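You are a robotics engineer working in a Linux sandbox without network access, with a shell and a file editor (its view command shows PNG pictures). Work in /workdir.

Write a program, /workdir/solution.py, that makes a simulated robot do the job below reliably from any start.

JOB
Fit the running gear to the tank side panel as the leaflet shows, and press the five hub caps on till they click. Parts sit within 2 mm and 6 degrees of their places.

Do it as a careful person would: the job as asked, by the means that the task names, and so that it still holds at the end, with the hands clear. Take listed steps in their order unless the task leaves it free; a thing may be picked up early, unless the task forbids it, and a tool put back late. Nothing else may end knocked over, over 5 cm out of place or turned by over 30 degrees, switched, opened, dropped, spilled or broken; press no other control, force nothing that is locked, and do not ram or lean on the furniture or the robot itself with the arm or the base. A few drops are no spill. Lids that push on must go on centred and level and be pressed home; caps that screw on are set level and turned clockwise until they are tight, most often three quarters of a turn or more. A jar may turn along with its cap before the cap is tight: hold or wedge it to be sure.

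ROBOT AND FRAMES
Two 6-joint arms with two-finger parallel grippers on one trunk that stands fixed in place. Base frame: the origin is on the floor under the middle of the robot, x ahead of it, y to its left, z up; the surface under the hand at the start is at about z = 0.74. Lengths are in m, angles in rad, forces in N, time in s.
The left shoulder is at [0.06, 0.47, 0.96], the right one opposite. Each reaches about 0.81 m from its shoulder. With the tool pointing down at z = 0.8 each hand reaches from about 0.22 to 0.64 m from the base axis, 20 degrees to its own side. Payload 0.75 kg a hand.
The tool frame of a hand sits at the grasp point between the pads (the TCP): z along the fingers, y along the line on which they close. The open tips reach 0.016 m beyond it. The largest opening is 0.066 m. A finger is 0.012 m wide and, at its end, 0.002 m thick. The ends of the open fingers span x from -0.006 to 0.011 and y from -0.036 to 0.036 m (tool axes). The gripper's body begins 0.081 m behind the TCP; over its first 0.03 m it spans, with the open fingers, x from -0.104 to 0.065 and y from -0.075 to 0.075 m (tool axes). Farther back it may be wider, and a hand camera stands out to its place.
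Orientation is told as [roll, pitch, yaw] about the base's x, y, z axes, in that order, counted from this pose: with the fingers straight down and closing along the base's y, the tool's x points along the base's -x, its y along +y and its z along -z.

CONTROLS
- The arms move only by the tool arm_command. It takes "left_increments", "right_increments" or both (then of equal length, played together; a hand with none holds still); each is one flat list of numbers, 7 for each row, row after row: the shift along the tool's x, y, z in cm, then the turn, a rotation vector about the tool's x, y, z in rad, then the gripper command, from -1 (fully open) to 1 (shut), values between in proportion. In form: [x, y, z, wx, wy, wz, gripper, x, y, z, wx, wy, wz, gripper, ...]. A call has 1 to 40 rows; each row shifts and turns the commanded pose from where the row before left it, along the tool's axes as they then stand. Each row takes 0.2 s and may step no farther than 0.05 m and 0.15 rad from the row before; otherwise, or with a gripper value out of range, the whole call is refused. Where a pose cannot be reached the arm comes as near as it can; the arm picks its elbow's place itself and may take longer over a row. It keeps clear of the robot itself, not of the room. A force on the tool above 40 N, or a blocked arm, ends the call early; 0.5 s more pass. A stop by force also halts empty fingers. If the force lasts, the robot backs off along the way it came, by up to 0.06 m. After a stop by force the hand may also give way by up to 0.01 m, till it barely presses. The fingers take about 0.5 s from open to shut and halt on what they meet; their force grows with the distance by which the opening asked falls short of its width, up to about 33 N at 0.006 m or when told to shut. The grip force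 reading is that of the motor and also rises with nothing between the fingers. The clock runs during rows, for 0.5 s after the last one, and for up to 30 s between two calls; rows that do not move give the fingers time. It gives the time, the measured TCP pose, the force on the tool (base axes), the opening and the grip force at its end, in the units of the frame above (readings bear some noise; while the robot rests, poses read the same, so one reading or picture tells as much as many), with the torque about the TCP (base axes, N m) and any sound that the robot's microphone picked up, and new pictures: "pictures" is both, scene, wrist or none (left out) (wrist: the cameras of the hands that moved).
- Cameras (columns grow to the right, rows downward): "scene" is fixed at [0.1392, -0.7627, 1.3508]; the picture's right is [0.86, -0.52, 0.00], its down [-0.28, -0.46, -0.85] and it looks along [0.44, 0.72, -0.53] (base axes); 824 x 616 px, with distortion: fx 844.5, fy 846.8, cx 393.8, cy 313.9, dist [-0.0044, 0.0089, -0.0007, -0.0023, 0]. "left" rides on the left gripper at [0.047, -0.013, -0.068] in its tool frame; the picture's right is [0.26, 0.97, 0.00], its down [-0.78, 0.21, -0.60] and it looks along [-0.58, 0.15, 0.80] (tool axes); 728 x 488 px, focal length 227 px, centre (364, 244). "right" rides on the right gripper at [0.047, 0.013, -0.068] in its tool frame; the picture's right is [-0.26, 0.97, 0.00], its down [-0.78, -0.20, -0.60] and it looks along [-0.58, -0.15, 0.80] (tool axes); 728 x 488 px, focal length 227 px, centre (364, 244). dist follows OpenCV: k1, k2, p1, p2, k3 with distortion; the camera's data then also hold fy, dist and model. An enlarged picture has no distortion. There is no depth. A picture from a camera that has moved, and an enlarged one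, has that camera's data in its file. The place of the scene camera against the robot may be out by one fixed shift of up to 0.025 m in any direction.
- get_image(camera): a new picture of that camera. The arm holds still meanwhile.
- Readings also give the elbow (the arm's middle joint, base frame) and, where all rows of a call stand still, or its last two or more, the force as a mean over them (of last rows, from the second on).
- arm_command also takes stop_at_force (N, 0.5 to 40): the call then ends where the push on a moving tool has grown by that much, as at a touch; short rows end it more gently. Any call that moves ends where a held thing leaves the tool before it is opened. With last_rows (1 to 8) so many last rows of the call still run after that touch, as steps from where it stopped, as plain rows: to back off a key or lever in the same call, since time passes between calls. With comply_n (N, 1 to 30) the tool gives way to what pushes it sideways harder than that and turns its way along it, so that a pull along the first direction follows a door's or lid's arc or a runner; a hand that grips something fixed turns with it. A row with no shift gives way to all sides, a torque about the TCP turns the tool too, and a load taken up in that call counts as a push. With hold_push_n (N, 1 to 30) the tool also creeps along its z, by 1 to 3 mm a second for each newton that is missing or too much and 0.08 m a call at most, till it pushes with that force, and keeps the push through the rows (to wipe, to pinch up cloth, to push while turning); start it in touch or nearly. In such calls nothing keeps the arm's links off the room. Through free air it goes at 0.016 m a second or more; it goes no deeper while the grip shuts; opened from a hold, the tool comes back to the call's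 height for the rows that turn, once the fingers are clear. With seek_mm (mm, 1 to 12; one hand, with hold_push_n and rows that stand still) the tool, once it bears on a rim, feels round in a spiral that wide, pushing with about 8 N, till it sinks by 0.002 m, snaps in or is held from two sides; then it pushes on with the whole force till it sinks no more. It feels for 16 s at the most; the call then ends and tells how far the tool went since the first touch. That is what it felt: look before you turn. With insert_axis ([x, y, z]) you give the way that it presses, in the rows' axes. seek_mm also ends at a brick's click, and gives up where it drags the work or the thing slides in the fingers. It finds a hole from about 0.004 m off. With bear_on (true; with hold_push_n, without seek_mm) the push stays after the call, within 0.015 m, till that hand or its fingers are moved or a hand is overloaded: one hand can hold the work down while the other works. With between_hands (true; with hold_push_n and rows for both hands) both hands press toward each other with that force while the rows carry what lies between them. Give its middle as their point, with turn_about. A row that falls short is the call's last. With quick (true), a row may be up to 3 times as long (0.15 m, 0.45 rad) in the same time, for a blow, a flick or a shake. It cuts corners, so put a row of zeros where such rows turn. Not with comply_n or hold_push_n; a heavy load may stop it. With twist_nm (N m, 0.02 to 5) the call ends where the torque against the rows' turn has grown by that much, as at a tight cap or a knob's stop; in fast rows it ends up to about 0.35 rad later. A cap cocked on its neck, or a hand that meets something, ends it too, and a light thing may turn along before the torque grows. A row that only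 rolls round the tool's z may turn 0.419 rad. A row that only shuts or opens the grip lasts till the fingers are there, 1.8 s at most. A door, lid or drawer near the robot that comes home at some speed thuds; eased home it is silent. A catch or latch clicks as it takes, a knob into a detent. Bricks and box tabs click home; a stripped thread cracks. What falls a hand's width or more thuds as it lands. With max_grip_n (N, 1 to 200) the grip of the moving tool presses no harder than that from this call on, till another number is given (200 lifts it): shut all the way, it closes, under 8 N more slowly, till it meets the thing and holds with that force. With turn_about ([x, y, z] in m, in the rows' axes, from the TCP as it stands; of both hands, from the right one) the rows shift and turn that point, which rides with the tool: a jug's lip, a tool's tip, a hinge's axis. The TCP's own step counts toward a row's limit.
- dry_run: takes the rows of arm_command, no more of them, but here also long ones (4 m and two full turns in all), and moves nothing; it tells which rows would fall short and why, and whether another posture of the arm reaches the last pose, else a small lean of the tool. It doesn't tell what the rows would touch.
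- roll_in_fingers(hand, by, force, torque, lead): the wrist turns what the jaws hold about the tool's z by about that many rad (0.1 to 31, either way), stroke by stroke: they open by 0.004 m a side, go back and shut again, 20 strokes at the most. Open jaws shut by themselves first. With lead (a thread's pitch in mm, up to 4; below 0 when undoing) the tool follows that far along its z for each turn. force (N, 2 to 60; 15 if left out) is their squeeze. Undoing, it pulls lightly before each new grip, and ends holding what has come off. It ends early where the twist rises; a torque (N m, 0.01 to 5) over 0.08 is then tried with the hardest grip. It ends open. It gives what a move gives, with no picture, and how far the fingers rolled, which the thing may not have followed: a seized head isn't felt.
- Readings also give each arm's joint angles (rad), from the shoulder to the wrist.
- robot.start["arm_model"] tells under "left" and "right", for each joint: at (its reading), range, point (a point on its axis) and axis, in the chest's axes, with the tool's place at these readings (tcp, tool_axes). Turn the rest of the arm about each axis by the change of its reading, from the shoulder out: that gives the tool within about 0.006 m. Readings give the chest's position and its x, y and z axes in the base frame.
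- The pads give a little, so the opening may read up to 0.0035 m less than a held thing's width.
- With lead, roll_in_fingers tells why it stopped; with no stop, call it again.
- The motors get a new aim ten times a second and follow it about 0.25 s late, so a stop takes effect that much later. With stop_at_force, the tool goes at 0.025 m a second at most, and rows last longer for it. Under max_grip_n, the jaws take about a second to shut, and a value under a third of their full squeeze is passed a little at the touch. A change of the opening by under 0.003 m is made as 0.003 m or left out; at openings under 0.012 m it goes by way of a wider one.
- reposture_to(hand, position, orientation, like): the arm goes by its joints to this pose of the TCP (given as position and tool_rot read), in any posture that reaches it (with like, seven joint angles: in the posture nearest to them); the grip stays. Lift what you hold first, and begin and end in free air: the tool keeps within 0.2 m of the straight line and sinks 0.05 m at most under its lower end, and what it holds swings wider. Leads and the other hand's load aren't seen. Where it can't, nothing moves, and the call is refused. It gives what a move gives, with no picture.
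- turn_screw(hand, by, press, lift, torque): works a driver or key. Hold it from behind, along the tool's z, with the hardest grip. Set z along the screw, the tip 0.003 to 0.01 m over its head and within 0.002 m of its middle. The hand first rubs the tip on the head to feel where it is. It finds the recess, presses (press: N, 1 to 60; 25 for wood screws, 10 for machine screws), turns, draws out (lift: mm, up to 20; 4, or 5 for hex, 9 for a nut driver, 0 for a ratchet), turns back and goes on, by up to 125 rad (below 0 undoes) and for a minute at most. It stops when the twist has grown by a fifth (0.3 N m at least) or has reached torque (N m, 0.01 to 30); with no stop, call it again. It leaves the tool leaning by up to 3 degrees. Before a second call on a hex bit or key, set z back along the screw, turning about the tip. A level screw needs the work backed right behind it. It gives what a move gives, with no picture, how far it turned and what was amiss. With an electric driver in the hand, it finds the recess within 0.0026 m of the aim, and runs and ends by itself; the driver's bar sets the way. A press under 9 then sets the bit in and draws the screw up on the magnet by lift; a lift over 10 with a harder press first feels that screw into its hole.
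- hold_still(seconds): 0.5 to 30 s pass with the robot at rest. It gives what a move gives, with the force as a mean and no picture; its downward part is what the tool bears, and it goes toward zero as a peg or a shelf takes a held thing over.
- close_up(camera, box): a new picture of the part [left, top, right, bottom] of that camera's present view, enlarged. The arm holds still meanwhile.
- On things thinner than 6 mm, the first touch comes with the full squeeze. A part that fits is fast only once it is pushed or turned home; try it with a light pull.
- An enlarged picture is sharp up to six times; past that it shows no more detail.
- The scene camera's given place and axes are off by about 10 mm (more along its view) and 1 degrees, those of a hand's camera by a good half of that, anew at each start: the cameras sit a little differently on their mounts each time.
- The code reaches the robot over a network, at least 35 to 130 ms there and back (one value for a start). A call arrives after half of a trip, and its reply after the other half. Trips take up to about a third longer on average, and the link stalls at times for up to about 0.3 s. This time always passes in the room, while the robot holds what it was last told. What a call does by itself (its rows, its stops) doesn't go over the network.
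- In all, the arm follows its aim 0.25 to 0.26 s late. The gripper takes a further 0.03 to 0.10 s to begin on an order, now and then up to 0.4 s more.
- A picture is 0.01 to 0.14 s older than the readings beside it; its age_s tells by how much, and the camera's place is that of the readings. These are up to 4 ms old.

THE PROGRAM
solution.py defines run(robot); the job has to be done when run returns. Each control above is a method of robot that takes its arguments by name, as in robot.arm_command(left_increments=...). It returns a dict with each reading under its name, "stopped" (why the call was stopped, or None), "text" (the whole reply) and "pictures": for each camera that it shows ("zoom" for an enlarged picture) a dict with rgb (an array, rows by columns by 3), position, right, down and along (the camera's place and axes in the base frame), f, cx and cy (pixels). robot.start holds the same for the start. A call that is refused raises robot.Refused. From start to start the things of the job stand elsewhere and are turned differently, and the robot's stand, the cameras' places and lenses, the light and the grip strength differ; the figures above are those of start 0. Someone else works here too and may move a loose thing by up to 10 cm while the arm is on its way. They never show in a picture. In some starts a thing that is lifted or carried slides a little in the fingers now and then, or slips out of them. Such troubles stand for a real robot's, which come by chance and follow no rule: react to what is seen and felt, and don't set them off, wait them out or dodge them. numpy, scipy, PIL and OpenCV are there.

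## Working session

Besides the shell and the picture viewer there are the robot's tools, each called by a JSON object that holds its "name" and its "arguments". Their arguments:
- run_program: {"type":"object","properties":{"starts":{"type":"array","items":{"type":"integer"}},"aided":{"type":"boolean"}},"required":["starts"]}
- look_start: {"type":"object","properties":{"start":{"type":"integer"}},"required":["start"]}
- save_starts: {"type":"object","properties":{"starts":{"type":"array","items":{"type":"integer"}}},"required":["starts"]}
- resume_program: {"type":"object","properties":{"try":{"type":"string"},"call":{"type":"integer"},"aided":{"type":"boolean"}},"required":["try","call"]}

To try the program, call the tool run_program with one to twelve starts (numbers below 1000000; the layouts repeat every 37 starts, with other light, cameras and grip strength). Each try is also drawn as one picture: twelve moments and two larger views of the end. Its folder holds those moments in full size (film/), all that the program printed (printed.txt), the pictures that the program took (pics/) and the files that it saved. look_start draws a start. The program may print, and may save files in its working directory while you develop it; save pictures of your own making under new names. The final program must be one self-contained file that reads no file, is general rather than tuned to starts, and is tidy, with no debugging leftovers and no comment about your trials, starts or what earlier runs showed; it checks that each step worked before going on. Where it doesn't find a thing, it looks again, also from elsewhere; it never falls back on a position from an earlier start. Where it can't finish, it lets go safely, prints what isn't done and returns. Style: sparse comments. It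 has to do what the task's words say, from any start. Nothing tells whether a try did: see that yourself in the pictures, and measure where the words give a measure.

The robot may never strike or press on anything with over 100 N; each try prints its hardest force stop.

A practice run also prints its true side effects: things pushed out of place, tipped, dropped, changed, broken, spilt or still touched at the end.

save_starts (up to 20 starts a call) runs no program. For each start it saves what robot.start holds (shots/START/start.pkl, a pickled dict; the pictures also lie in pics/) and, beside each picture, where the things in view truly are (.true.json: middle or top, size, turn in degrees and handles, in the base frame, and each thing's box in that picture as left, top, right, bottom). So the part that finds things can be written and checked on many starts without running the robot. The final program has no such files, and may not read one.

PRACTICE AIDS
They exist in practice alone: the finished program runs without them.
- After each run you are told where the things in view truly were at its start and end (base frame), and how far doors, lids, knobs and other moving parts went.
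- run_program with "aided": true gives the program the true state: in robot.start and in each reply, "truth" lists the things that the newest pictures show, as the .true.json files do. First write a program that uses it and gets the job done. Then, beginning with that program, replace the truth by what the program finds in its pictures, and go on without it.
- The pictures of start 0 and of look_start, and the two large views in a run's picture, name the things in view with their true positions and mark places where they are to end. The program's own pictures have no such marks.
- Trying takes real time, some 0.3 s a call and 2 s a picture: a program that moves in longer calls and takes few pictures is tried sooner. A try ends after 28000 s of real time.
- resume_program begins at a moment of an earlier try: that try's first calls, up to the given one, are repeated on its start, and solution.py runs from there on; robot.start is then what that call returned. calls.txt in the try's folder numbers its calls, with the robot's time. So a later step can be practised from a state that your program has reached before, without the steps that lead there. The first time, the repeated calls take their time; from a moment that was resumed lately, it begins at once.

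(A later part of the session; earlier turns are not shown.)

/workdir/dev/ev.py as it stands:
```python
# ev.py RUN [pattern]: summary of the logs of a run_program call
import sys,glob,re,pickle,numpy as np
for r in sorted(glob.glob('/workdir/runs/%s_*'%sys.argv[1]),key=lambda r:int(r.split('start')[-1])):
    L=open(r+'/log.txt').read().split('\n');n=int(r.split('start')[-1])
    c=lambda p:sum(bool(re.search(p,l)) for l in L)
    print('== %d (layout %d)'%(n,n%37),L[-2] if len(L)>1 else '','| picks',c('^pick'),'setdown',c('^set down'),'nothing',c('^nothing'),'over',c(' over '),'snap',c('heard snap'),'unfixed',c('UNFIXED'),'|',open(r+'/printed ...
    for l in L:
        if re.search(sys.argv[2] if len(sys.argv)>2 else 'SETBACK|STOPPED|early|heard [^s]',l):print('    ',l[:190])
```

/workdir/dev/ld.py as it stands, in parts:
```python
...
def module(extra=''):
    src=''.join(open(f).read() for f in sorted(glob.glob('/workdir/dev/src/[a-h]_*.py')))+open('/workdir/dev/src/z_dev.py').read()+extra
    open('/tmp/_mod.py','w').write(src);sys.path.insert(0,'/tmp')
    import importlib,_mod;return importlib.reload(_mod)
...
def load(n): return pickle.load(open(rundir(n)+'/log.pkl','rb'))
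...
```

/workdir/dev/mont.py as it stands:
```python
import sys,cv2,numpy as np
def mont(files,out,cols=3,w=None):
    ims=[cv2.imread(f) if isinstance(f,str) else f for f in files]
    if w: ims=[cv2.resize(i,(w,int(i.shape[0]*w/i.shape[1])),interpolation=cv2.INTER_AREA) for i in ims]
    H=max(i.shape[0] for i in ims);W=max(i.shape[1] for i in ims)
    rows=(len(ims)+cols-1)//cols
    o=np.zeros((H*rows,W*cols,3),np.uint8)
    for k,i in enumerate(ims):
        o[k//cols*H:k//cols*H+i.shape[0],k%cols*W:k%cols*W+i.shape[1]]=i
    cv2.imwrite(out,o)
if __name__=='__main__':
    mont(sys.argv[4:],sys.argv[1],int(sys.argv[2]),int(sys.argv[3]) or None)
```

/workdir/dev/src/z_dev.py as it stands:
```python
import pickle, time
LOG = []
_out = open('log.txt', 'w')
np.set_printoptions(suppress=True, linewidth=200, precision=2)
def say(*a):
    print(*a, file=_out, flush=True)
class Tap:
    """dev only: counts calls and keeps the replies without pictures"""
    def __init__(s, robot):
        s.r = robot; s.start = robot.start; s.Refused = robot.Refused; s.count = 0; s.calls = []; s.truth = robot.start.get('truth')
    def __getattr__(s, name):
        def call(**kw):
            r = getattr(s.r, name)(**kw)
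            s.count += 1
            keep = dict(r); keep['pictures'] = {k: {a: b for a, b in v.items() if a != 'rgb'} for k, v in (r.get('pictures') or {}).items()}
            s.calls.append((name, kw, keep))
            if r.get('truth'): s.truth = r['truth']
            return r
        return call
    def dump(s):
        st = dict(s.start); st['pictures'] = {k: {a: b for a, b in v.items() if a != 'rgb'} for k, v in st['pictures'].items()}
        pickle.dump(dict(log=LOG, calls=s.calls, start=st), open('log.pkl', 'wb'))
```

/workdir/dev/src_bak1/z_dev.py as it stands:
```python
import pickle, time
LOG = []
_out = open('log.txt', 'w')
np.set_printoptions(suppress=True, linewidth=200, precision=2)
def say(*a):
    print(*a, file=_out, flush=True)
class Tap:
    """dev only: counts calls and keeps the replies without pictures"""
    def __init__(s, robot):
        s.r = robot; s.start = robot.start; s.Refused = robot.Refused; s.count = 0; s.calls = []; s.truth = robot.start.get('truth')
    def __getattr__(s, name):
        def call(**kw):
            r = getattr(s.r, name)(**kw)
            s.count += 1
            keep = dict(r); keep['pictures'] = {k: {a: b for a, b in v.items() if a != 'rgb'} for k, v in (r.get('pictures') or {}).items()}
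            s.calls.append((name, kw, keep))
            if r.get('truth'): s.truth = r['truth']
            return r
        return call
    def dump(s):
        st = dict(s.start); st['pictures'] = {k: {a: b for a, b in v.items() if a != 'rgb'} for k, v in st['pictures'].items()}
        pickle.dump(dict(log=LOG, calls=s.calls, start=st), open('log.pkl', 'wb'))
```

{"name": "run_program", "arguments": {"starts": [93,97,99,100,101,102,103,104,105,106,107,108], "aided": true}}

```text
start 93: the program ran to its end; ended at 1004 s after 772 calls; force stops 0; side effects: none; picture: runs/022_start93/film.png
truly, at the start (base frame, m): rubber-tyred road wheel middle [0.675, -0.171, 0.759], turned 100.0 degrees; steel-rimmed road wheel middle [0.505, 0.436, 0.759], turned 170.0 degrees; steel-rimmed road wheel middle [0.543, -0.354, 0.758], turned 5.0 degrees; steel-rimmed road wheel middle [0.372, 0.215, 0.756], turned -80.0 degrees; rubber-tyred road wheel middle [0.526, 0.078, 0.759], turned 157.0 degrees; final drive cover middle [0.534, 0.214, 0.753], turned -72.0 degrees; drive wheel middle [0.375, -0.096, 0.755], turned 20.0 degrees; small idler wheel middle [0.579, -0.217, 0.758], turned -96.0 degrees; hub cap middle [0.666, -0.075, 0.754], turned -37.0 degrees; hub cap middle [0.432, -0.02, 0.754], turned 122.0 degrees; hub cap middle [0.529, -0.159, 0.754], turned -161.0 degrees; hub cap middle [0.563, 0.144, 0.754], turned 175.0 degrees; hub cap middle [0.371, 0.096, 0.746], turned -95.0 degrees; wheels project board middle [0.535, 0.05, 0.746], turned -90.0 degrees; tank side panel middle [0.607, 0.05, 0.766], turned -90.0 degrees
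truly, at the end (base frame, m): rubber-tyred road wheel middle [0.59, -0.063, 0.768], turned 88.0 degrees; steel-rimmed road wheel middle [0.591, 0.111, 0.768], turned -88.0 degrees; steel-rimmed road wheel middle [0.591, -0.007, 0.768], turned 134.0 degrees; steel-rimmed road wheel middle [0.591, 0.058, 0.768], turned 35.0 degrees; rubber-tyred road wheel middle [0.59, 0.166, 0.768], turned 112.0 degrees; final drive cover middle [0.614, 0.218, 0.757], turned -72.0 degrees; drive wheel middle [0.614, 0.218, 0.772], turned 77.0 degrees; small idler wheel middle [0.615, -0.118, 0.769], turned -91.0 degrees; hub cap middle [0.591, 0.058, 0.786], turned -28.0 degrees; hub cap middle [0.591, -0.006, 0.786], turned 73.0 degrees; hub cap middle [0.591, -0.062, 0.786], turned 158.0 degrees; hub cap middle [0.591, 0.166, 0.786], turned -164.0 degrees; hub cap middle [0.591, 0.112, 0.786], turned -129.0 degrees
All parts are fitted and the caps are pressed home.

start 97: the program ran to its end; ended at 2017 s after 477 calls; force stops 0; side effects: none; picture: runs/022_start97/film.png
truly, at the start (base frame, m): rubber-tyred road wheel middle [0.522, -0.466, 0.756], turned -157.0 degrees; steel-rimmed road wheel middle [0.439, -0.018, 0.759], turned 176.0 degrees; steel-rimmed road wheel middle [0.421, -0.333, 0.759], turned 89.0 degrees; steel-rimmed road wheel middle [0.402, 0.068, 0.759], turned -144.0 degrees; rubber-tyred road wheel middle [0.505, 0.344, 0.759], turned 72.0 degrees; final drive cover middle [0.633, 0.051, 0.753], turned 98.0 degrees; drive wheel middle [0.467, -0.247, 0.758], turned 17.0 degrees; small idler wheel middle [0.481, -0.357, 0.758], turned -171.0 degrees; hub cap middle [0.645, -0.096, 0.746], turned 110.0 degrees; hub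 cap middle [0.387, 0.161, 0.754], turned 38.0 degrees; hub cap middle [0.323, 0.019, 0.746], turned -138.0 degrees; hub cap middle [0.508, 0.108, 0.754], turned 159.0 degrees; hub cap middle [0.363, -0.193, 0.754], turned -109.0 degrees; wheels project board middle [0.485, -0.05, 0.746], turned -90.0 degrees; tank side panel middle [0.557, -0.05, 0.766], turned -90.0 degrees
truly, at the end (base frame, m): rubber-tyred road wheel middle [0.522, -0.466, 0.756], turned -157.0 degrees; steel-rimmed road wheel middle [0.439, -0.018, 0.759], turned 176.0 degrees; steel-rimmed road wheel middle [0.421, -0.333, 0.759], turned 89.0 degrees; steel-rimmed road wheel middle [0.402, 0.068, 0.759], turned -144.0 degrees; rubber-tyred road wheel middle [0.505, 0.344, 0.759], turned 72.0 degrees; final drive cover middle [0.633, 0.051, 0.753], turned 98.0 degrees; drive wheel middle [0.467, -0.247, 0.758], turned 17.0 degrees; small idler wheel middle [0.481, -0.357, 0.758], turned -171.0 degrees; hub cap middle [0.676, -0.057, 0.746], turned 111.0 degrees; hub cap middle [0.387, 0.161, 0.754], turned 38.0 degrees; hub cap middle [0.323, 0.019, 0.746], turned -138.0 degrees; hub cap middle [0.508, 0.108, 0.754], turned 159.0 degrees; hub cap middle [0.363, -0.193, 0.754], turned -109.0 degrees
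Giving up: it has taken too long
Not fitted: final drive cover, drive wheel, idler wheel, rubber-tyred wheel, rubber-tyred wheel, steel-rimmed wheel, steel-rimmed wheel, steel-rimmed wheel, hub cap, hub cap, hub cap, hub cap, hub cap

start 99: the program ran to its end; ended at 988 s after 740 calls; force stops 0; side effects: none; picture: runs/022_start99/film.png
truly, at the start (base frame, m): rubber-tyred road wheel middle [0.531, -0.319, 0.759], turned 11.0 degrees; steel-rimmed road wheel middle [0.564, 0.282, 0.759], turned 176.0 degrees; steel-rimmed road wheel middle [0.518, -0.209, 0.759], turned -90.0 degrees; steel-rimmed road wheel middle [0.404, 0.425, 0.759], turned -173.0 degrees; rubber-tyred road wheel middle [0.43, 0.214, 0.759], turned 127.0 degrees; final drive cover middle [0.571, 0.197, 0.753], turned 131.0 degrees; drive wheel middle [0.566, -0.142, 0.758], turned -3.0 degrees; small idler wheel middle [0.388, -0.347, 0.758], turned -64.0 degrees; hub cap middle [0.414, 0.063, 0.754], turned 163.0 degrees; hub cap middle [0.445, -0.075, 0.754], turned 137.0 degrees; hub cap middle [0.594, -0.002, 0.746], turned 179.0 degrees; hub cap middle [0.306, 0.09, 0.754], turned 52.0 degrees; hub cap middle [0.312, -0.213, 0.754], turned -76.0 degrees; wheels project board middle [0.435, 0.05, 0.746], turned -90.0 degrees; tank side panel middle [0.507, 0.05, 0.766], turned -90.0 degrees
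truly, at the end (base frame, m): rubber-tyred road wheel middle [0.491, -0.062, 0.768], turned 59.0 degrees; steel-rimmed road wheel middle [0.491, 0.058, 0.768], turned 130.0 degrees; steel-rimmed road wheel middle [0.491, -0.006, 0.768], turned -68.0 degrees; steel-rimmed road wheel middle [0.491, 0.112, 0.768], turned 120.0 degrees; rubber-tyred road wheel middle [0.491, 0.166, 0.768], turned 93.0 degrees; final drive cover middle [0.515, 0.217, 0.757], turned 129.0 degrees; drive wheel middle [0.514, 0.218, 0.772], turned 58.0 degrees; small idler wheel middle [0.516, -0.118, 0.769], turned -45.0 degrees; hub cap middle [0.491, 0.058, 0.785], turned 171.0 degrees; hub cap middle [0.491, -0.006, 0.786], turned 134.0 degrees; hub cap middle [0.491, 0.166, 0.786], turned -107.0 degrees; hub cap middle [0.491, 0.112, 0.786], turned 73.0 degrees; hub cap middle [0.491, -0.062, 0.786], turned -69.0 degrees; duster middle [0.531, -0.612, 0.756], its own corners [[0.473, -0.676, 0.741], [0.433, -0.604, 0.743], [0.617, -0.594, 0.741], [0.597, -0.681, 0.741]], 27% lying open
All parts are fitted and the caps are pressed home.

start 100: the program ran to its end; ended at 736 s after 602 calls; force stops 0; side effects: none; picture: runs/022_start100/film.png
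truly, at the start (base frame, m): rubber-tyred road wheel middle [0.546, -0.198, 0.759], turned 155.0 degrees; steel-rimmed road wheel middle [0.294, 0.202, 0.759], turned 88.0 degrees; steel-rimmed road wheel middle [0.528, -0.322, 0.759], turned -25.0 degrees; steel-rimmed road wheel middle [0.395, 0.376, 0.759], turned -126.0 degrees; rubber-tyred road wheel middle [0.417, 0.226, 0.759], turned -42.0 degrees; final drive cover middle [0.417, 0.15, 0.753], turned 89.0 degrees; drive wheel middle [0.42, 0.078, 0.758], turned 124.0 degrees; small idler wheel middle [0.4, -0.279, 0.758], turned -76.0 degrees; hub cap middle [0.569, 0.081, 0.754], turned -69.0 degrees; hub cap middle [0.295, -0.005, 0.754], turned 32.0 degrees; hub cap middle [0.397, -0.082, 0.754], turned 159.0 degrees; hub cap middle [0.38, -0.116, 0.754], turned 38.0 degrees; hub cap middle [0.295, 0.272, 0.754], turned -22.0 degrees; wheels project board middle [0.435, 0.05, 0.746], turned -90.0 degrees; tank side panel middle [0.507, 0.05, 0.766], turned -90.0 degrees
truly, at the end (base frame, m): rubber-tyred road wheel middle [0.491, -0.062, 0.768], turned -166.0 degrees; steel-rimmed road wheel middle [0.491, 0.058, 0.768], turned 69.0 degrees; steel-rimmed road wheel middle [0.491, -0.006, 0.768], turned -24.0 degrees; steel-rimmed road wheel middle [0.491, 0.112, 0.768], turned 169.0 degrees; rubber-tyred road wheel middle [0.492, 0.166, 0.768], turned -85.0 degrees; final drive cover middle [0.516, 0.218, 0.757], turned 103.0 degrees; drive wheel middle [0.515, 0.218, 0.772], turned 146.0 degrees; small idler wheel middle [0.516, -0.118, 0.769], turned -66.0 degrees; hub cap middle [0.491, 0.112, 0.786], turned -63.0 degrees; hub cap middle [0.491, 0.058, 0.786], turned 51.0 degrees; hub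 cap middle [0.491, -0.006, 0.786], turned 172.0 degrees; hub cap middle [0.491, -0.062, 0.786], turned 36.0 degrees; hub cap middle [0.491, 0.166, 0.786], turned -19.0 degrees; duster middle [0.531, -0.612, 0.756], its own corners [[0.473, -0.676, 0.741], [0.433, -0.604, 0.743], [0.618, -0.593, 0.741], [0.597, -0.681, 0.741]], 27% lying open
All parts are fitted and the caps are pressed home.

start 101: the program ran to its end; ended at 1014 s after 710 calls; force stops 0; side effects: none; picture: runs/022_start101/film.png
truly, at the start (base frame, m): rubber-tyred road wheel middle [0.534, -0.391, 0.751], turned 104.0 degrees; steel-rimmed road wheel middle [0.402, 0.006, 0.759], turned 75.0 degrees; steel-rimmed road wheel middle [0.454, -0.216, 0.759], turned -63.0 degrees; steel-rimmed road wheel middle [0.37, 0.391, 0.759], turned -55.0 degrees; rubber-tyred road wheel middle [0.4, 0.307, 0.759], turned 3.0 degrees; final drive cover middle [0.526, 0.433, 0.753], turned 172.0 degrees; drive wheel middle [0.279, -0.189, 0.756], turned 28.0 degrees; small idler wheel middle [0.596, -0.212, 0.755], turned 83.0 degrees; hub cap middle [0.3, 0.153, 0.754], turned 92.0 degrees; hub cap middle [0.3, 0.259, 0.754], turned 163.0 degrees; hub cap middle [0.326, 0.058, 0.754], turned 28.0 degrees; hub cap middle [0.569, 0.049, 0.754], turned -86.0 degrees; hub cap middle [0.447, -0.077, 0.754], turned -169.0 degrees; wheels project board middle [0.435, 0.05, 0.746], turned -90.0 degrees; tank side panel middle [0.507, 0.05, 0.766], turned -90.0 degrees
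truly, at the end (base frame, m): rubber-tyred road wheel middle [0.491, -0.062, 0.768], turned 163.0 degrees; steel-rimmed road wheel middle [0.491, 0.058, 0.768], turned 55.0 degrees; steel-rimmed road wheel middle [0.491, -0.006, 0.768], turned -72.0 degrees; steel-rimmed road wheel middle [0.491, 0.112, 0.768], turned -124.0 degrees; rubber-tyred road wheel middle [0.491, 0.166, 0.768], turned -52.0 degrees; final drive cover middle [0.514, 0.218, 0.757], turned 144.0 degrees; drive wheel middle [0.514, 0.218, 0.772], turned -164.0 degrees; small idler wheel middle [0.517, -0.118, 0.769], turned 90.0 degrees; hub cap middle [0.491, 0.112, 0.786], turned 104.0 degrees; hub cap middle [0.491, 0.166, 0.786], turned 168.0 degrees; hub cap middle [0.491, 0.058, 0.786], turned 45.0 degrees; hub cap middle [0.491, -0.006, 0.786], turned -91.0 degrees; hub cap middle [0.491, -0.062, 0.786], turned -162.0 degrees; duster middle [0.531, -0.612, 0.756], its own corners [[0.473, -0.676, 0.741], [0.433, -0.604, 0.743], [0.618, -0.593, 0.741], [0.597, -0.681, 0.741]], 27% lying open
All parts are fitted and the caps are pressed home.

start 102: the program ran to its end; ended at 2010 s after 1057 calls; force stops 0; side effects: gear wheel broken; picture: runs/022_start102/film.png
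truly, at the start (base frame, m): rubber-tyred road wheel middle [0.365, -0.365, 0.759], turned -125.0 degrees; steel-rimmed road wheel middle [0.368, 0.187, 0.759], turned 67.0 degrees; steel-rimmed road wheel middle [0.481, -0.458, 0.757], turned -128.0 degrees; steel-rimmed road wheel middle [0.405, 0.308, 0.759], turned -180.0 degrees; rubber-tyred road wheel middle [0.382, 0.076, 0.759], turned 78.0 degrees; final drive cover middle [0.41, -0.028, 0.753], turned -45.0 degrees; drive wheel middle [0.277, -0.038, 0.756], turned -87.0 degrees; small idler wheel middle [0.438, -0.305, 0.758], turned -38.0 degrees; hub cap middle [0.338, 0.251, 0.754], turned -143.0 degrees; hub cap middle [0.595, -0.083, 0.746], turned -174.0 degrees; hub cap middle [0.31, 0.012, 0.754], turned -37.0 degrees; hub cap middle [0.355, -0.277, 0.754], turned -5.0 degrees; hub cap middle [0.416, -0.217, 0.754], turned 34.0 degrees; wheels project board middle [0.435, -0.05, 0.746], turned -90.0 degrees; tank side panel middle [0.507, -0.05, 0.766], turned -90.0 degrees; wheels leaflet middle [0.731, -0.033, 0.873], turned -87.0 degrees
truly, at the end (base frame, m): rubber-tyred road wheel middle [-8.65, 6.95, -59.989], turned -77.0 degrees; steel-rimmed road wheel middle [0.368, 0.187, 0.759], turned 67.0 degrees; steel-rimmed road wheel middle [0.48, -0.458, 0.757], turned -127.0 degrees; steel-rimmed road wheel middle [0.405, 0.308, 0.759], turned -180.0 degrees; rubber-tyred road wheel middle [0.479, -0.15, 0.781], turned -112.0 degrees; final drive cover middle [0.598, 0.126, 0.757], turned -39.0 degrees; drive wheel middle [0.597, 0.127, 0.772], turned 21.0 degrees; small idler wheel middle [0.533, -0.203, 0.775], turned -40.0 degrees; hub cap middle [0.338, 0.251, 0.754], turned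 -143.0 degrees; hub cap middle [0.595, -0.083, 0.746], turned -174.0 degrees; hub cap middle [0.31, 0.012, 0.754], turned -37.0 degrees; hub cap middle [0.354, -0.277, 0.754], turned -5.0 degrees; hub cap middle [0.415, -0.217, 0.754], turned 33.0 degrees
Giving up: it has taken too long
Not fitted: rubber-tyred wheel, steel-rimmed wheel, steel-rimmed wheel, steel-rimmed wheel, hub cap, hub cap, hub cap, hub cap, hub cap

start 103: the program ran to its end; ended at 710 s after 628 calls; force stops 0; side effects: none; picture: runs/022_start103/film.png
truly, at the start (base frame, m): rubber-tyred road wheel middle [0.515, -0.312, 0.759], turned -65.0 degrees; steel-rimmed road wheel middle [0.438, 0.227, 0.759], turned 63.0 degrees; steel-rimmed road wheel middle [0.563, -0.231, 0.759], turned 94.0 degrees; steel-rimmed road wheel middle [0.589, 0.318, 0.758], turned -44.0 degrees; rubber-tyred road wheel middle [0.407, 0.372, 0.759], turned 32.0 degrees; final drive cover middle [0.505, 0.409, 0.753], turned -5.0 degrees; drive wheel middle [0.317, -0.131, 0.758], turned 167.0 degrees; small idler wheel middle [0.372, -0.299, 0.758], turned 15.0 degrees; hub cap middle [0.496, 0.308, 0.754], turned -56.0 degrees; hub cap middle [0.448, -0.001, 0.754], turned -140.0 degrees; hub cap middle [0.313, -0.187, 0.754], turned -116.0 degrees; hub cap middle [0.38, 0.173, 0.754], turned 148.0 degrees; hub cap middle [0.417, 0.127, 0.754], turned 29.0 degrees; wheels project board middle [0.435, 0.05, 0.746], turned -90.0 degrees; tank side panel middle [0.507, 0.05, 0.766], turned -90.0 degrees
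truly, at the end (base frame, m): rubber-tyred road wheel middle [0.492, -0.062, 0.768], turned -13.0 degrees; steel-rimmed road wheel middle [0.491, 0.058, 0.768], turned 34.0 degrees; steel-rimmed road wheel middle [0.492, -0.006, 0.768], turned 124.0 degrees; steel-rimmed road wheel middle [0.491, 0.112, 0.768], turned -95.0 degrees; rubber-tyred road wheel middle [0.492, 0.166, 0.768], turned -29.0 degrees; final drive cover middle [0.515, 0.218, 0.757], turned -30.0 degrees; drive wheel middle [0.515, 0.218, 0.772], turned -150.0 degrees; small idler wheel middle [0.516, -0.118, 0.769], turned 22.0 degrees; hub cap middle [0.491, 0.166, 0.786], turned -66.0 degrees; hub cap middle [0.491, -0.006, 0.786], turned -122.0 degrees; hub cap middle [0.491, -0.062, 0.786], turned -121.0 degrees; hub cap middle [0.491, 0.112, 0.786], turned 151.0 degrees; hub cap middle [0.491, 0.058, 0.786], turned 27.0 degrees; duster middle [0.531, -0.612, 0.756], its own corners [[0.473, -0.676, 0.741], [0.433, -0.604, 0.743], [0.617, -0.594, 0.741], [0.597, -0.681, 0.741]], 27% lying open
All parts are fitted and the caps are pressed home.

start 104: the program ran to its end; ended at 809 s after 656 calls; force stops 0; side effects: none; picture: runs/022_start104/film.png
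truly, at the start (base frame, m): rubber-tyred road wheel middle [0.511, -0.24, 0.759], turned -86.0 degrees; steel-rimmed road wheel middle [0.441, 0.246, 0.759], turned 59.0 degrees; steel-rimmed road wheel middle [0.421, -0.315, 0.759], turned 119.0 degrees; steel-rimmed road wheel middle [0.41, 0.075, 0.759], turned -150.0 degrees; rubber-tyred road wheel middle [0.387, -0.105, 0.759], turned 155.0 degrees; final drive cover middle [0.528, 0.357, 0.753], turned 9.0 degrees; drive wheel middle [0.306, -0.099, 0.758], turned 140.0 degrees; small idler wheel middle [0.528, -0.392, 0.758], turned -119.0 degrees; hub cap middle [0.417, 0.183, 0.754], turned 141.0 degrees; hub cap middle [0.437, 0.336, 0.754], turned -9.0 degrees; hub cap middle [0.324, 0.226, 0.754], turned -44.0 degrees; hub cap middle [0.582, 0.033, 0.754], turned 25.0 degrees; hub cap middle [0.259, 0.029, 0.746], turned -40.0 degrees; wheels project board middle [0.435, 0.0, 0.746], turned -90.0 degrees; tank side panel middle [0.507, 0.0, 0.766], turned -90.0 degrees; wheels leaflet middle [0.742, 0.021, 0.873], turned -100.0 degrees
truly, at the end (base frame, m): rubber-tyred road wheel middle [0.491, -0.112, 0.768], turned -45.0 degrees; steel-rimmed road wheel middle [0.491, 0.062, 0.768], turned 17.0 degrees; steel-rimmed road wheel middle [0.491, -0.055, 0.768], turned -132.0 degrees; steel-rimmed road wheel middle [0.491, 0.009, 0.768], turned -141.0 degrees; rubber-tyred road wheel middle [0.491, 0.116, 0.768], turned 129.0 degrees; final drive cover middle [0.515, 0.169, 0.757], turned -13.0 degrees; drive wheel middle [0.515, 0.168, 0.772], turned -180.0 degrees; small idler wheel middle [0.515, -0.167, 0.769], turned -94.0 degrees; hub cap middle [0.491, 0.009, 0.786], turned 137.0 degrees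; hub cap middle [0.491, 0.117, 0.786], turned -24.0 degrees; hub cap middle [0.491, 0.063, 0.786], turned -47.0 degrees; hub cap middle [0.491, -0.055, 0.786], turned 17.0 degrees; hub cap middle [0.491, -0.111, 0.786], turned -161.0 degrees
All parts are fitted and the caps are pressed home.

start 105: the program ran to its end; ended at 864 s after 782 calls; force stops 0; side effects: none; picture: runs/022_start105/film.png
truly, at the start (base frame, m): rubber-tyred road wheel middle [0.596, -0.237, 0.751], turned -175.0 degrees; steel-rimmed road wheel middle [0.492, 0.555, 0.759], turned 160.0 degrees; steel-rimmed road wheel middle [0.416, -0.129, 0.759], turned -159.0 degrees; steel-rimmed road wheel middle [0.632, 0.456, 0.759], turned -96.0 degrees; rubber-tyred road wheel middle [0.319, 0.386, 0.756], turned 164.0 degrees; final drive cover middle [0.417, 0.532, 0.753], turned -116.0 degrees; drive wheel middle [0.372, 0.037, 0.758], turned 180.0 degrees; small idler wheel middle [0.605, -0.159, 0.758], turned 102.0 degrees; hub cap middle [0.516, 0.413, 0.754], turned 87.0 degrees; hub cap middle [0.48, 0.064, 0.754], turned -49.0 degrees; hub cap middle [0.388, 0.363, 0.754], turned -38.0 degrees; hub cap middle [0.325, -0.076, 0.746], turned 112.0 degrees; hub cap middle [0.617, 0.064, 0.754], turned 57.0 degrees; wheels project board middle [0.485, 0.2, 0.746], turned -90.0 degrees; tank side panel middle [0.557, 0.2, 0.766], turned -90.0 degrees; wheels leaflet middle [0.756, 0.133, 0.873], turned -90.0 degrees
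truly, at the end (base frame, m): rubber-tyred road wheel middle [0.541, 0.089, 0.768], turned -150.0 degrees; steel-rimmed road wheel middle [0.541, 0.262, 0.768], turned 73.0 degrees; steel-rimmed road wheel middle [0.541, 0.144, 0.768], turned -173.0 degrees; steel-rimmed road wheel middle [0.541, 0.208, 0.768], turned -170.0 degrees; rubber-tyred road wheel middle [0.541, 0.316, 0.768], turned 99.0 degrees; drive wheel middle [0.565, 0.368, 0.772], turned -142.0 degrees; small idler wheel middle [0.565, 0.032, 0.769], turned 78.0 degrees; hub cap middle [0.541, 0.316, 0.786], turned 70.0 degrees; hub cap middle [0.54, 0.144, 0.785], turned -44.0 degrees; hub cap middle [0.541, 0.262, 0.786], turned -40.0 degrees; hub cap middle [0.541, 0.088, 0.786], turned 72.0 degrees; hub cap middle [0.541, 0.208, 0.786], turned 108.0 degrees; wheels project board middle [0.485, 0.2, 0.746], turned -90.0 degrees; duster middle [0.581, -0.462, 0.756], its own corners [[0.523, -0.526, 0.741], [0.483, -0.454, 0.743], [0.667, -0.444, 0.741], [0.647, -0.531, 0.741]], 27% lying open; tank side panel middle [0.557, 0.2, 0.766], turned -90.0 degrees
All parts are fitted and the caps are pressed home.

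start 106: the program ran to its end; ended at 909 s after 726 calls; force stops 0; side effects: none; picture: runs/022_start106/film.png
truly, at the start (base frame, m): rubber-tyred road wheel middle [0.624, -0.196, 0.759], turned -73.0 degrees; steel-rimmed road wheel middle [0.648, 0.389, 0.756], turned -153.0 degrees; steel-rimmed road wheel middle [0.593, -0.355, 0.751], turned -20.0 degrees; steel-rimmed road wheel middle [0.425, 0.386, 0.759], turned 126.0 degrees; rubber-tyred road wheel middle [0.319, 0.236, 0.756], turned 110.0 degrees; final drive cover middle [0.559, 0.428, 0.753], turned -45.0 degrees; drive wheel middle [0.4, 0.235, 0.758], turned 164.0 degrees; small idler wheel middle [0.453, -0.236, 0.758], turned 101.0 degrees; hub cap middle [0.349, 0.302, 0.754], turned 9.0 degrees; hub cap middle [0.424, 0.286, 0.754], turned -93.0 degrees; hub cap middle [0.661, 0.324, 0.746], turned 18.0 degrees; hub cap middle [0.326, 0.06, 0.746], turned 26.0 degrees; hub cap middle [0.504, 0.146, 0.754], turned -39.0 degrees; wheels project board middle [0.485, 0.1, 0.746], turned -90.0 degrees; tank side panel middle [0.557, 0.1, 0.766], turned -90.0 degrees
truly, at the end (base frame, m): rubber-tyred road wheel middle [0.541, -0.012, 0.768], turned -33.0 degrees; steel-rimmed road wheel middle [0.541, 0.162, 0.768], turned 110.0 degrees; steel-rimmed road wheel middle [0.541, 0.044, 0.768], turned -50.0 degrees; steel-rimmed road wheel middle [0.541, 0.108, 0.768], turned 138.0 degrees; rubber-tyred road wheel middle [0.541, 0.216, 0.768], turned 0.0 degrees; final drive cover middle [0.565, 0.268, 0.757], turned -73.0 degrees; drive wheel middle [0.565, 0.268, 0.772], turned 172.0 degrees; small idler wheel middle [0.565, -0.068, 0.769], turned 59.0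 degrees; hub cap middle [0.541, 0.162, 0.786], turned 5.0 degrees; hub cap middle [0.541, 0.108, 0.786], turned -102.0 degrees; hub cap middle [0.541, 0.216, 0.786], turned -98.0 degrees; hub cap middle [0.541, -0.012, 0.786], turned 60.0 degrees; hub cap middle [0.541, 0.044, 0.786], turned -79.0 degrees; duster middle [0.581, -0.562, 0.756], its own corners [[0.523, -0.626, 0.741], [0.483, -0.554, 0.743], [0.667, -0.544, 0.741], [0.647, -0.631, 0.741]], 27% lying open
All parts are fitted and the caps are pressed home.

start 107: the program ran to its end; ended at 946 s after 747 calls; force stops 0; side effects: none; picture: runs/022_start107/film.png
truly, at the start (base frame, m): rubber-tyred road wheel middle [0.568, -0.268, 0.759], turned 106.0 degrees; steel-rimmed road wheel middle [0.374, 0.344, 0.759], turned 65.0 degrees; steel-rimmed road wheel middle [0.4, -0.301, 0.759], turned 38.0 degrees; steel-rimmed road wheel middle [0.277, 0.135, 0.757], turned -33.0 degrees; rubber-tyred road wheel middle [0.428, 0.002, 0.759], turned -149.0 degrees; final drive cover middle [0.441, 0.185, 0.753], turned 10.0 degrees; drive wheel middle [0.578, -0.196, 0.758], turned 105.0 degrees; small idler wheel middle [0.488, -0.386, 0.758], turned -79.0 degrees; hub cap middle [0.263, 0.221, 0.746], turned 35.0 degrees; hub cap middle [0.359, -0.216, 0.754], turned -101.0 degrees; hub cap middle [0.405, 0.064, 0.754], turned -72.0 degrees; hub cap middle [0.42, -0.209, 0.754], turned 79.0 degrees; hub cap middle [0.344, -0.121, 0.754], turned 87.0 degrees; wheels project board middle [0.435, 0.0, 0.746], turned -90.0 degrees; tank side panel middle [0.507, 0.0, 0.766], turned -90.0 degrees; duster middle [0.531, -0.662, 0.756], its own corners [[0.473, -0.726, 0.741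], [0.433, -0.654, 0.743], [0.617, -0.644, 0.741], [0.597, -0.731, 0.741]], 27% lying open
truly, at the end (base frame, m): rubber-tyred road wheel middle [0.492, -0.112, 0.768], turned 160.0 degrees; steel-rimmed road wheel middle [0.491, 0.062, 0.768], turned 6.0 degrees; steel-rimmed road wheel middle [0.492, -0.057, 0.768], turned 83.0 degrees; steel-rimmed road wheel middle [0.491, 0.008, 0.768], turned 57.0 degrees; rubber-tyred road wheel middle [0.491, 0.116, 0.768], turned -170.0 degrees; final drive cover middle [0.515, 0.168, 0.757], turned 17.0 degrees; drive wheel middle [0.515, 0.168, 0.772], turned 161.0 degrees; small idler wheel middle [0.516, -0.168, 0.769], turned -57.0 degrees; hub cap middle [0.491, 0.116, 0.786], turned 156.0 degrees; hub cap middle [0.492, -0.112, 0.786], turned -103.0 degrees; hub cap middle [0.491, 0.062, 0.786], turned -64.0 degrees; hub cap middle [0.491, -0.056, 0.786], turned 93.0 degrees; hub cap middle [0.491, 0.008, 0.786], turned 101.0 degrees
All parts are fitted and the caps are pressed home.

start 108: the program ran to its end; ended at 959 s after 727 calls; force stops 0; side effects: none; picture: runs/022_start108/film.png
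truly, at the start (base frame, m): rubber-tyred road wheel middle [0.389, -0.343, 0.759], turned -46.0 degrees; steel-rimmed road wheel middle [0.406, 0.191, 0.759], turned 9.0 degrees; steel-rimmed road wheel middle [0.589, -0.333, 0.758], turned 155.0 degrees; steel-rimmed road wheel middle [0.496, 0.339, 0.759], turned 130.0 degrees; rubber-tyred road wheel middle [0.43, 0.049, 0.759], turned -163.0 degrees; final drive cover middle [0.367, 0.293, 0.753], turned 35.0 degrees; drive wheel middle [0.28, -0.014, 0.757], turned -80.0 degrees; small idler wheel middle [0.439, -0.443, 0.758], turned 79.0 degrees; hub cap middle [0.565, 0.162, 0.754], turned 155.0 degrees; hub cap middle [0.595, -0.038, 0.746], turned -99.0 degrees; hub cap middle [0.343, -0.194, 0.754], turned -112.0 degrees; hub cap middle [0.414, -0.202, 0.754], turned 114.0 degrees; hub cap middle [0.461, -0.107, 0.754], turned 21.0 degrees; wheels project board middle [0.435, -0.05, 0.746], turned -90.0 degrees; tank side panel middle [0.508, -0.05, 0.766], turned -90.0 degrees
truly, at the end (base frame, m): rubber-tyred road wheel middle [0.491, -0.162, 0.768], turned 7.0 degrees; steel-rimmed road wheel middle [0.491, -0.042, 0.768], turned 39.0 degrees; steel-rimmed road wheel middle [0.491, -0.106, 0.768], turned -146.0 degrees; steel-rimmed road wheel middle [0.491, 0.012, 0.768], turned 135.0 degrees; rubber-tyred road wheel middle [0.491, 0.066, 0.768], turned 176.0 degrees; final drive cover middle [0.514, 0.118, 0.757], turned 23.0 degrees; drive wheel middle [0.514, 0.118, 0.772], turned -130.0 degrees; small idler wheel middle [0.516, -0.218, 0.769], turned 107.0 degrees; hub cap middle [0.491, 0.066, 0.786], turned 142.0 degrees; hub cap middle [0.491, 0.012, 0.786], turned -100.0 degrees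; hub cap middle [0.491, -0.106, 0.786], turned -114.0 degrees; hub cap middle [0.491, -0.162, 0.786], turned 111.0 degrees; hub cap middle [0.491, -0.042, 0.786], turned 64.0 degrees
All parts are fitted and the caps are pressed home.
```

```bash
cd /workdir/dev; python3 ev.py 022 'SETBACK|STOPPED|early|heard [^s]|push home|panel moved|CRASH' | cut -c1-220 | head -120
```

```text
== 93 (layout 19) calls 772 time 1003.8 cpu 162 | picks 15 setdown 1 nothing 2 over 72 snap 5 unfixed 2 | All parts are fitted and the caps are pressed home.
     early? hub cap [ 131.6  -125.07    6.2 ] inf 18.1
     SETBACK something is in the way of the fingers [-0.16 -0.15  0.01]
     SETBACK the part does not go on its pin None
     panel moved [0.02 0.4  0.   0.   0.   0.58]
     SETBACK the part does not go on its pin None
     panel moved [-0.14  0.04  0.    0.    0.   -0.43]
== 97 (layout 23) calls 477 time 2016.7 cpu 916 | picks 0 setdown 0 nothing 65 over 0 snap 0 unfixed 0 | Not fitted: final drive cover, drive wheel, idler wheel, rubber-tyred wheel, rubber-tyred wheel, steel-rimmed wheel
== 99 (layout 25) calls 740 time 987.6 cpu 162 | picks 15 setdown 2 nothing 1 over 53 snap 4 unfixed 1 | All parts are fitted and the caps are pressed home.
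     early? hub cap [159.92 -51.44  -1.8 ] 25.8 19.8
     push home hub cap [-0.2   0.45  1.04] [-0.72  1.04  0.91  0.1   1.06 -0.03]
     push home hub cap [0.23 0.08 1.22] [-0.78  1.06  0.89  0.05  0.91  0.11]
     push home hub cap [-0.59 -0.33  1.05] [ 0.75  1.02  0.96 -0.01  0.86  0.07]
== 100 (layout 26) calls 602 time 736.3 cpu 117 | picks 13 setdown 0 nothing 0 over 50 snap 5 unfixed 0 | All parts are fitted and the caps are pressed home.
== 101 (layout 27) calls 710 time 1013.8 cpu 137 | picks 13 setdown 0 nothing 10 over 53 snap 5 unfixed 0 | All parts are fitted and the caps are pressed home.
     push home hub cap [ 0.57 -0.26  1.43] [0.75 1.02 0.96 0.01 0.86 0.08]
== 102 (layout 28) calls 1057 time 2010.2 cpu 567 | picks 11 setdown 4 nothing 2 over 53 snap 0 unfixed 0 | Giving up: it has taken too long
Not fitted: rubber-tyred wheel, steel-rimmed wheel, steel-rimmed wheel, steel-rimmed wheel, hub cap, hub cap, hub cap, hub cap, hub cap
       heard crash # 280
     STOPPED right stopped in row 3 (right hand): the held thing left the tool; the commanded pose is now the measured one [] # 280
     SETBACK the hand was stopped None
     SETBACK the part has come off its pin [ 0.06 -0.11  0.02]
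     panel moved None
     SETBACK something is in the way of the fingers [0.12 0.12 0.02]
     SETBACK the part does not go on its pin None
     SETBACK the part does not go on its pin None
     panel moved None
     SETBACK the part does not go on its pin None
     SETBACK the part does not go on its pin None
     panel moved None
     SETBACK the part does not go on its pin None
     SETBACK the part does not go on its pin None
     panel moved None
     SETBACK the part does not go on its pin None
     SETBACK the part has come off its pin [ 0.06 -0.11  0.02]
     panel moved None
== 103 (layout 29) calls 628 time 710.5 cpu 127 | picks 13 setdown 0 nothing 0 over 64 snap 5 unfixed 0 | All parts are fitted and the caps are pressed home.
     SETBACK the part has slid in the fingers None
== 104 (layout 30) calls 656 time 809.0 cpu 148 | picks 14 setdown 1 nothing 1 over 57 snap 5 unfixed 0 | All parts are fitted and the caps are pressed home.
== 105 (layout 31) calls 782 time 863.8 cpu 138 | picks 14 setdown 1 nothing 0 over 83 snap 4 unfixed 0 | All parts are fitted and the caps are pressed home.
     push home hub cap [-0.28  0.3   1.5 ] [-0.32  0.91  1.15  0.02  1.07  0.08]
     push home hub cap [-0.1   0.39  1.25] [-0.61  1.03  0.94  0.04  0.94 -0.05]
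== 106 (layout 32) calls 726 time 909.1 cpu 179 | picks 14 setdown 1 nothing 3 over 81 snap 5 unfixed 1 | All parts are fitted and the caps are pressed home.
     early? hub cap [176.93 225.29  -1.97] 19.0 18.8
== 107 (layout 33) calls 747 time 945.5 cpu 195 | picks 16 setdown 3 nothing 0 over 57 snap 5 unfixed 1 | All parts are fitted and the caps are pressed home.
     push home hub cap [-0.86  0.83  0.7 ] [-0.67  1.04  0.88 -0.06  1.12  0.  ]
     push home hub cap [-0.18 -0.27  1.34] [ 0.68  1.02  0.94  0.    1.04 -0.06]
== 108 (layout 34) calls 727 time 958.9 cpu 168 | picks 13 setdown 0 nothing 4 over 67 snap 5 unfixed 0 | All parts are fitted and the caps are pressed home.
     early? hub cap [160.43  12.38  -1.8 ] 10.9 15.4
     panel moved [-0.19  0.19  0.    0.    0.   -0.91]
```

```bash
cd /workdir/runs/022_start97; grep -v '^    ' log.txt | cut -c1-200 | sed -n 20,130p
```

```text
examined steel-rimmed wheel [ -64.65 -282.93   11.52] [ 0.01 -0.04  1.  ] 0.79 # 85
examined idler wheel [  -3.84 -307.38   10.5 ] [-0.02 -0.    1.  ] 0.99 # 88
nothing at hub cap [158.96 -48.37  -8.  ]
nothing at hub cap [189.88  -8.51  -8.  ]
examined final drive cover [147.89 101.97   4.95] [ 0.01 -0.01  1.  ] 0.99 # 100
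nothing at hub cap [144.24 -36.05   0.  ]
nothing at hub cap [280.6  -77.33  -8.  ]
nothing at hub cap [ 275.91 -100.79   -8.  ]
nothing at hub cap [261.83 -57.    -8.  ]
nothing at hub cap [285.29 -52.31  -8.  ]
nothing at hub cap [ 241.   -139.85   -8.  ]
examined drive wheel [ -17.61 -196.67   10.64] [ 0.   -0.01  1.  ] 0.99 # 106
examined rubber-tyred wheel [  37.42 -417.06    9.13] [ 0.   -0.2   0.98] 0.92 # 109
nothing at hub cap [-146.43   57.62    0.  ]
examined rubber-tyred wheel [ 20.45 395.61  11.88] [ 0. -0.  1.] 0.91 # 115
nothing at hub cap [262.45 -34.3   -8.  ]
nothing at hub cap [ 271.21 -128.95   -8.  ]
nothing at hub cap [ 246.19 -153.97   -8.  ]
nothing at hub cap [ 263.39 -180.56   -8.  ]
nothing at hub cap [ 268.09 -157.1    -8.  ]
nothing at hub cap [260.27   7.13  -8.  ]
nothing at hub cap [87.29  4.48  0.  ]
nothing at hub cap [190.08  -7.22  -8.  ]
nothing at hub cap [282.42 -79.2   -8.  ]
nothing at hub cap [ 277.72 -104.24   -8.  ]
nothing at hub cap [263.64 -60.42  -8.  ]
nothing at hub cap [287.11 -55.73  -8.  ]
nothing at hub cap [ 273.03 -133.98   -8.  ]
nothing at hub cap [260.51   5.3   -8.  ]
nothing at hub cap [ 255.02 -107.14   -8.  ]
nothing at hub cap [ 244.86 -154.32   -8.  ]
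nothing at hub cap [ 251.12 -176.23   -8.  ]
nothing at hub cap [ 268.33 -159.02   -8.  ]
nothing at hub cap [267.48 -30.81  -8.  ]
nothing at hub cap [87.3  21.53  0.  ]
nothing at hub cap [ 90.11 -16.73   0.  ]
nothing at hub cap [293.11  68.13  -8.  ]
nothing at hub cap [ 53.59 412.94  -8.  ]
nothing at hub cap [  11.77 -326.68    0.  ]
nothing at hub cap [-85.92 223.36   0.  ]
examined idler wheel [ 78.82 176.12  12.93] [-1.   -0.   -0.02] 0.32 # 149
examined rubber-tyred wheel [ 54.44 181.42  23.81] [ 0.67 -0.73  0.13] 0.27 # 152
nothing at hub cap [190.02  -7.33  -8.  ]
nothing at hub cap [262.02 -60.55  -8.  ]
nothing at hub cap [282.37 -80.9   -8.  ]
nothing at hub cap [ 277.68 -105.95   -8.  ]
nothing at hub cap [-143.93   79.55    0.  ]
nothing at hub cap [287.07 -57.42  -8.  ]
nothing at hub cap [ 246.37 -156.04   -8.  ]
nothing at hub cap [ 272.98 -135.69   -8.  ]
nothing at hub cap [252.8  -35.89  -8.  ]
nothing at hub cap [258.53   1.64  -8.  ]
examined rubber-tyred wheel [  58.66 -154.73   29.29] [ 1.   -0.03 -0.07] 0.16 # 185
examined hub cap [  63.03 -144.62    5.11] [ 0.24 -0.1   0.96] 0.25 # 188
examined hub cap [  78.89 -182.71    1.56] [-0.65 -0.74 -0.18] 0.28 # 194
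examined hub cap [52.52 93.44 14.35] [0.82 0.01 0.57] 0.22 # 201
examined drive wheel [74.67 62.99 19.01] [ 0.04 -0.96 -0.28] 0.28 # 216
examined rubber-tyred wheel [ 58.49 132.38  30.02] [ 1.   -0.01  0.02] 0.19 # 223
nothing at hub cap [252.61 -82.44  -8.  ]
nothing at hub cap [ 249.52 -107.19   -8.  ]
nothing at hub cap [ 243.33 -128.86   -8.  ]
nothing at hub cap [264.99 -12.8   -8.  ]
nothing at hub cap [  66.16 -164.67    0.  ]
examined hub cap [  87.61 -182.52    4.54] [0.27 0.08 0.96] 0.33 # 243
examined hub cap [  84.37 -179.9     2.9 ] [-0.71  0.71  0.02] 0.33 # 246
nothing at hub cap [189.71  -8.15  -8.  ]
examined hub cap [ 50.29 -78.1    8.09] [-0.61 -0.    0.79] 0.27 # 258
nothing at hub cap [268.41  15.25  -8.  ]
nothing at hub cap [ 266.32 -122.28   -8.  ]
examined hub cap [  82.5  -179.25    1.95] [0.82 0.57 0.09] 0.32 # 270
examined hub cap [  84.05 -179.46    2.39] [-0.68  0.6  -0.42] 0.23 # 273
examined hub cap [ 53.07 -19.45   6.59] [-0.99  0.03 -0.15] 0.18 # 279
examined hub cap [60.61 32.19  3.02] [ 1.    0.   -0.03] 0.27 # 286
nothing at hub cap [-146.02   61.43    0.  ]
examined idler wheel [  86.95 -105.01   14.77] [1.   0.01 0.04] 0.31 # 292
examined hub cap [  75.8  -121.51   10.82] [-1.   -0.01  0.04] 0.23 # 295
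examined drive wheel [ 75.28 -97.57  20.59] [-0.1  -0.99 -0.08] 0.20 # 298
examined hub cap [ 54.54 -76.86   1.75] [-1.   -0.02  0.05] 0.24 # 301
examined drive wheel [73.12 13.51 21.33] [ 0.    1.   -0.01] 0.32 # 304
examined hub cap [55.79 33.68  8.72] [ 0.83 -0.    0.56] 0.25 # 307
examined idler wheel [ 85.89 -31.38  15.03] [0.99 0.   0.14] 0.27 # 310
examined idler wheel [ 65.62 -35.91  15.93] [ 0.01  1.   -0.02] 0.30 # 313
nothing at hub cap [  92.84 -115.2     0.  ]
examined hub cap [  81.07 -153.59   11.05] [0.04 0.97 0.23] 0.15 # 324
nothing at hub cap [287.57 -29.04  -8.  ]
nothing at hub cap [290.68  -2.63  -8.  ]
examined idler wheel [ 66.28 129.33  15.85] [ 0.09 -1.   -0.02] 0.26 # 331
examined hub cap [52.39 41.95 11.05] [0.82 0.47 0.32] 0.19 # 339
examined hub cap [ 52.35 -20.9    9.31] [ 0.99 -0.04  0.16] 0.19 # 346
examined hub cap [ 55.64 -20.54  11.05] [0.87 0.01 0.49] 0.19 # 352
examined drive wheel [76.26 12.61 19.36] [-0.    1.   -0.07] 0.31 # 355
examined hub cap [58.7  34.44  3.74] [-0.75 -0.65 -0.08] 0.15 # 359
nothing at hub cap [-108.05 -136.72    0.  ]
examined hub cap [ 81.13 -55.13   9.99] [-0.65  0.04 -0.76] 0.18 # 368
examined drive wheel [  75.43 -105.66   16.11] [ 0.02  1.   -0.1 ] 0.25 # 371
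examined hub cap [ 53.08 -79.69   7.42] [-0.01  0.97  0.25] 0.22 # 374
nothing at hub cap [ 43.77 -67.55   0.  ]
examined drive wheel [73.18 14.84 20.53] [-0.    1.    0.01] 0.32 # 379
examined hub cap [60.89 30.66  1.72] [ 1.   -0.01  0.  ] 0.23 # 383
nothing at hub cap [ 47.81 153.21   0.  ]
examined rubber-tyred wheel [ 76.69 173.35  24.45] [-1.    0.01 -0.09] 0.27 # 388
examined rubber-tyred wheel [ 53.68 183.36  29.41] [ 1.   -0.05  0.02] 0.22 # 391
examined rubber-tyred wheel [ 84.09 172.37  25.14] [1.   0.01 0.02] 0.22 # 394
examined drive wheel [ 64.03 179.59  20.28] [ 0.01 -1.   -0.05] 0.26 # 397
examined idler wheel [ 79.44 173.13  18.28] [ 1.    0.01 -0.06] 0.31 # 400
examined rubber-tyred wheel [ 55.94 181.19  28.6 ] [1.   0.   0.07] 0.23 # 403
nothing at hub cap [ 31.47 430.12  -8.  ]
examined hub cap [ 78.09 101.96  15.41] [-0.74  0.   -0.67] 0.28 # 411
examined idler wheel [ 66.88 130.09  13.81] [ 0.08 -1.   -0.01] 0.25 # 417
examined drive wheel [73.62 17.07 20.81] [-0.01 -1.    0.02] 0.36 # 421
examined hub cap [55.34 33.67  4.31] [-0.56 -0.4  -0.72] 0.20 # 424
```

```bash
cd /workdir/runs/022_start97; head -22 log.txt | cut -c1-200; cd /workdir/dev; cat sh.py; python3 - <<'E'
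from ld import *
S=module();np.set_printoptions(precision=2,suppress=True,linewidth=170);S.say=print
d=load('022_start97')
for e in d['log']:
    if e[0]=='look' and 84<e[-1]<125: print(e[-1],e[1],e[4][:3,3]*1e3,e[5])
E
```

```text
board [ 0.5  -0.05] 39.226505 35.386192
board [ 0.5  -0.05] 44.33598 39.3915
leaflet 0.7760168 [228.   45.5   0. ] -9.0
panel 0.6923228 [75.   0.5  0. ] 0.25
  pin [ 80.74 168.77   0.  ] 0.71
  pin [ 56.56 116.57   0.  ] 0.89
  pin [56.48 62.46  0.  ] 0.82
  pin [56.43  8.29  0.  ] 0.86
  pin [ 56.4  -55.83   0.  ] 0.88
  pin [  56.58 -111.75    0.  ] 0.84
  pin [  81.04 -167.82   -0.  ] 0.63
  errors [0.38 0.17 0.2  0.3  0.25 0.33 0.62]
panel [76.11  0.35  0.  ] [array([ 80.5 , 169.05]), array([  80.71, -168.35])]
    steel- (0,) 0.228 0.96 tilt 1
examined steel-rimmed wheel [-83.72 118.99  11.1 ] [ 0.01 -0.01  1.  ] 0.96 # 54
    hub ca (0, 180, 40, 90) 0.341 0.88 tilt 1
examined hub cap [ 23.33 158.51   5.66] [-0.01  0.    1.  ] 0.88 # 60
    hub ca (0, 180, 40, 90) 0.355 0.95 tilt 0
examined hub cap [-98.44 211.8    5.72] [-0.  0.  1.] 0.95 # 66
    hub ca (0, 180, 40, 90) 0.329 0.89 tilt 0
examined hub cap [-162.67   69.47   -2.54] [-0.01 -0.    1.  ] 0.89 # 73
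    steel- (0,) 0.203 0.86 tilt 2
# sh.py run k1 k2 ... : montage of the pictures of those calls with the logged fits
from ld import *
S=module()
n=sys.argv[1];ks=[int(a) for a in sys.argv[2:]];ims=[]
KN={k.name:k for k in(S.COVER,S.DRIVE,S.IDLER,S.RUBBER,S.STEEL,S.CAP,S.AXLE,S.DRIVE_PIN,S.IDLER_PIN)}
d=load(n)
for k in ks:
    V=views(S,n,k,k,d)[1]
    if not V: print('no picture',k);continue
    P=[S.Part(KN[e[2]],e[3],e[4]) for e in d['log'] if e[0]=='load' and e[-1]==k]
    im=draw(S,V[0],P);cv2.putText(im,str(k),(8,28),0,.9,(0,255,255),2);ims.append(im)
mont(ims,'/tmp/m.png',min(len(ims),4 if len(ims)>6 else 3 if len(ims)!=4 else 2),480 if len(ims)>6 else 600)
87 right [  -7.36 -287.74  153.75] True
90 right [133.07 -76.35 138.24] True
92 right [131.74 -44.8  125.45] True
96 right [ 67.32 -53.46  60.73] True
99 left [109.24 127.85 132.07] True
103 right [118.05 -63.47 143.86] True
105 right [ -39.91 -183.84  152.79] True
108 right [  26.9  -399.83  145.28] True
112 left [-183.36   84.76  141.64] True
114 left [ 21.06 380.18 153.45] True
118 right [ 123.64 -227.04   38.53] False
120 right [ 69.61 -19.29 144.98] True
122 right [127.84 -38.15 123.86] True
```

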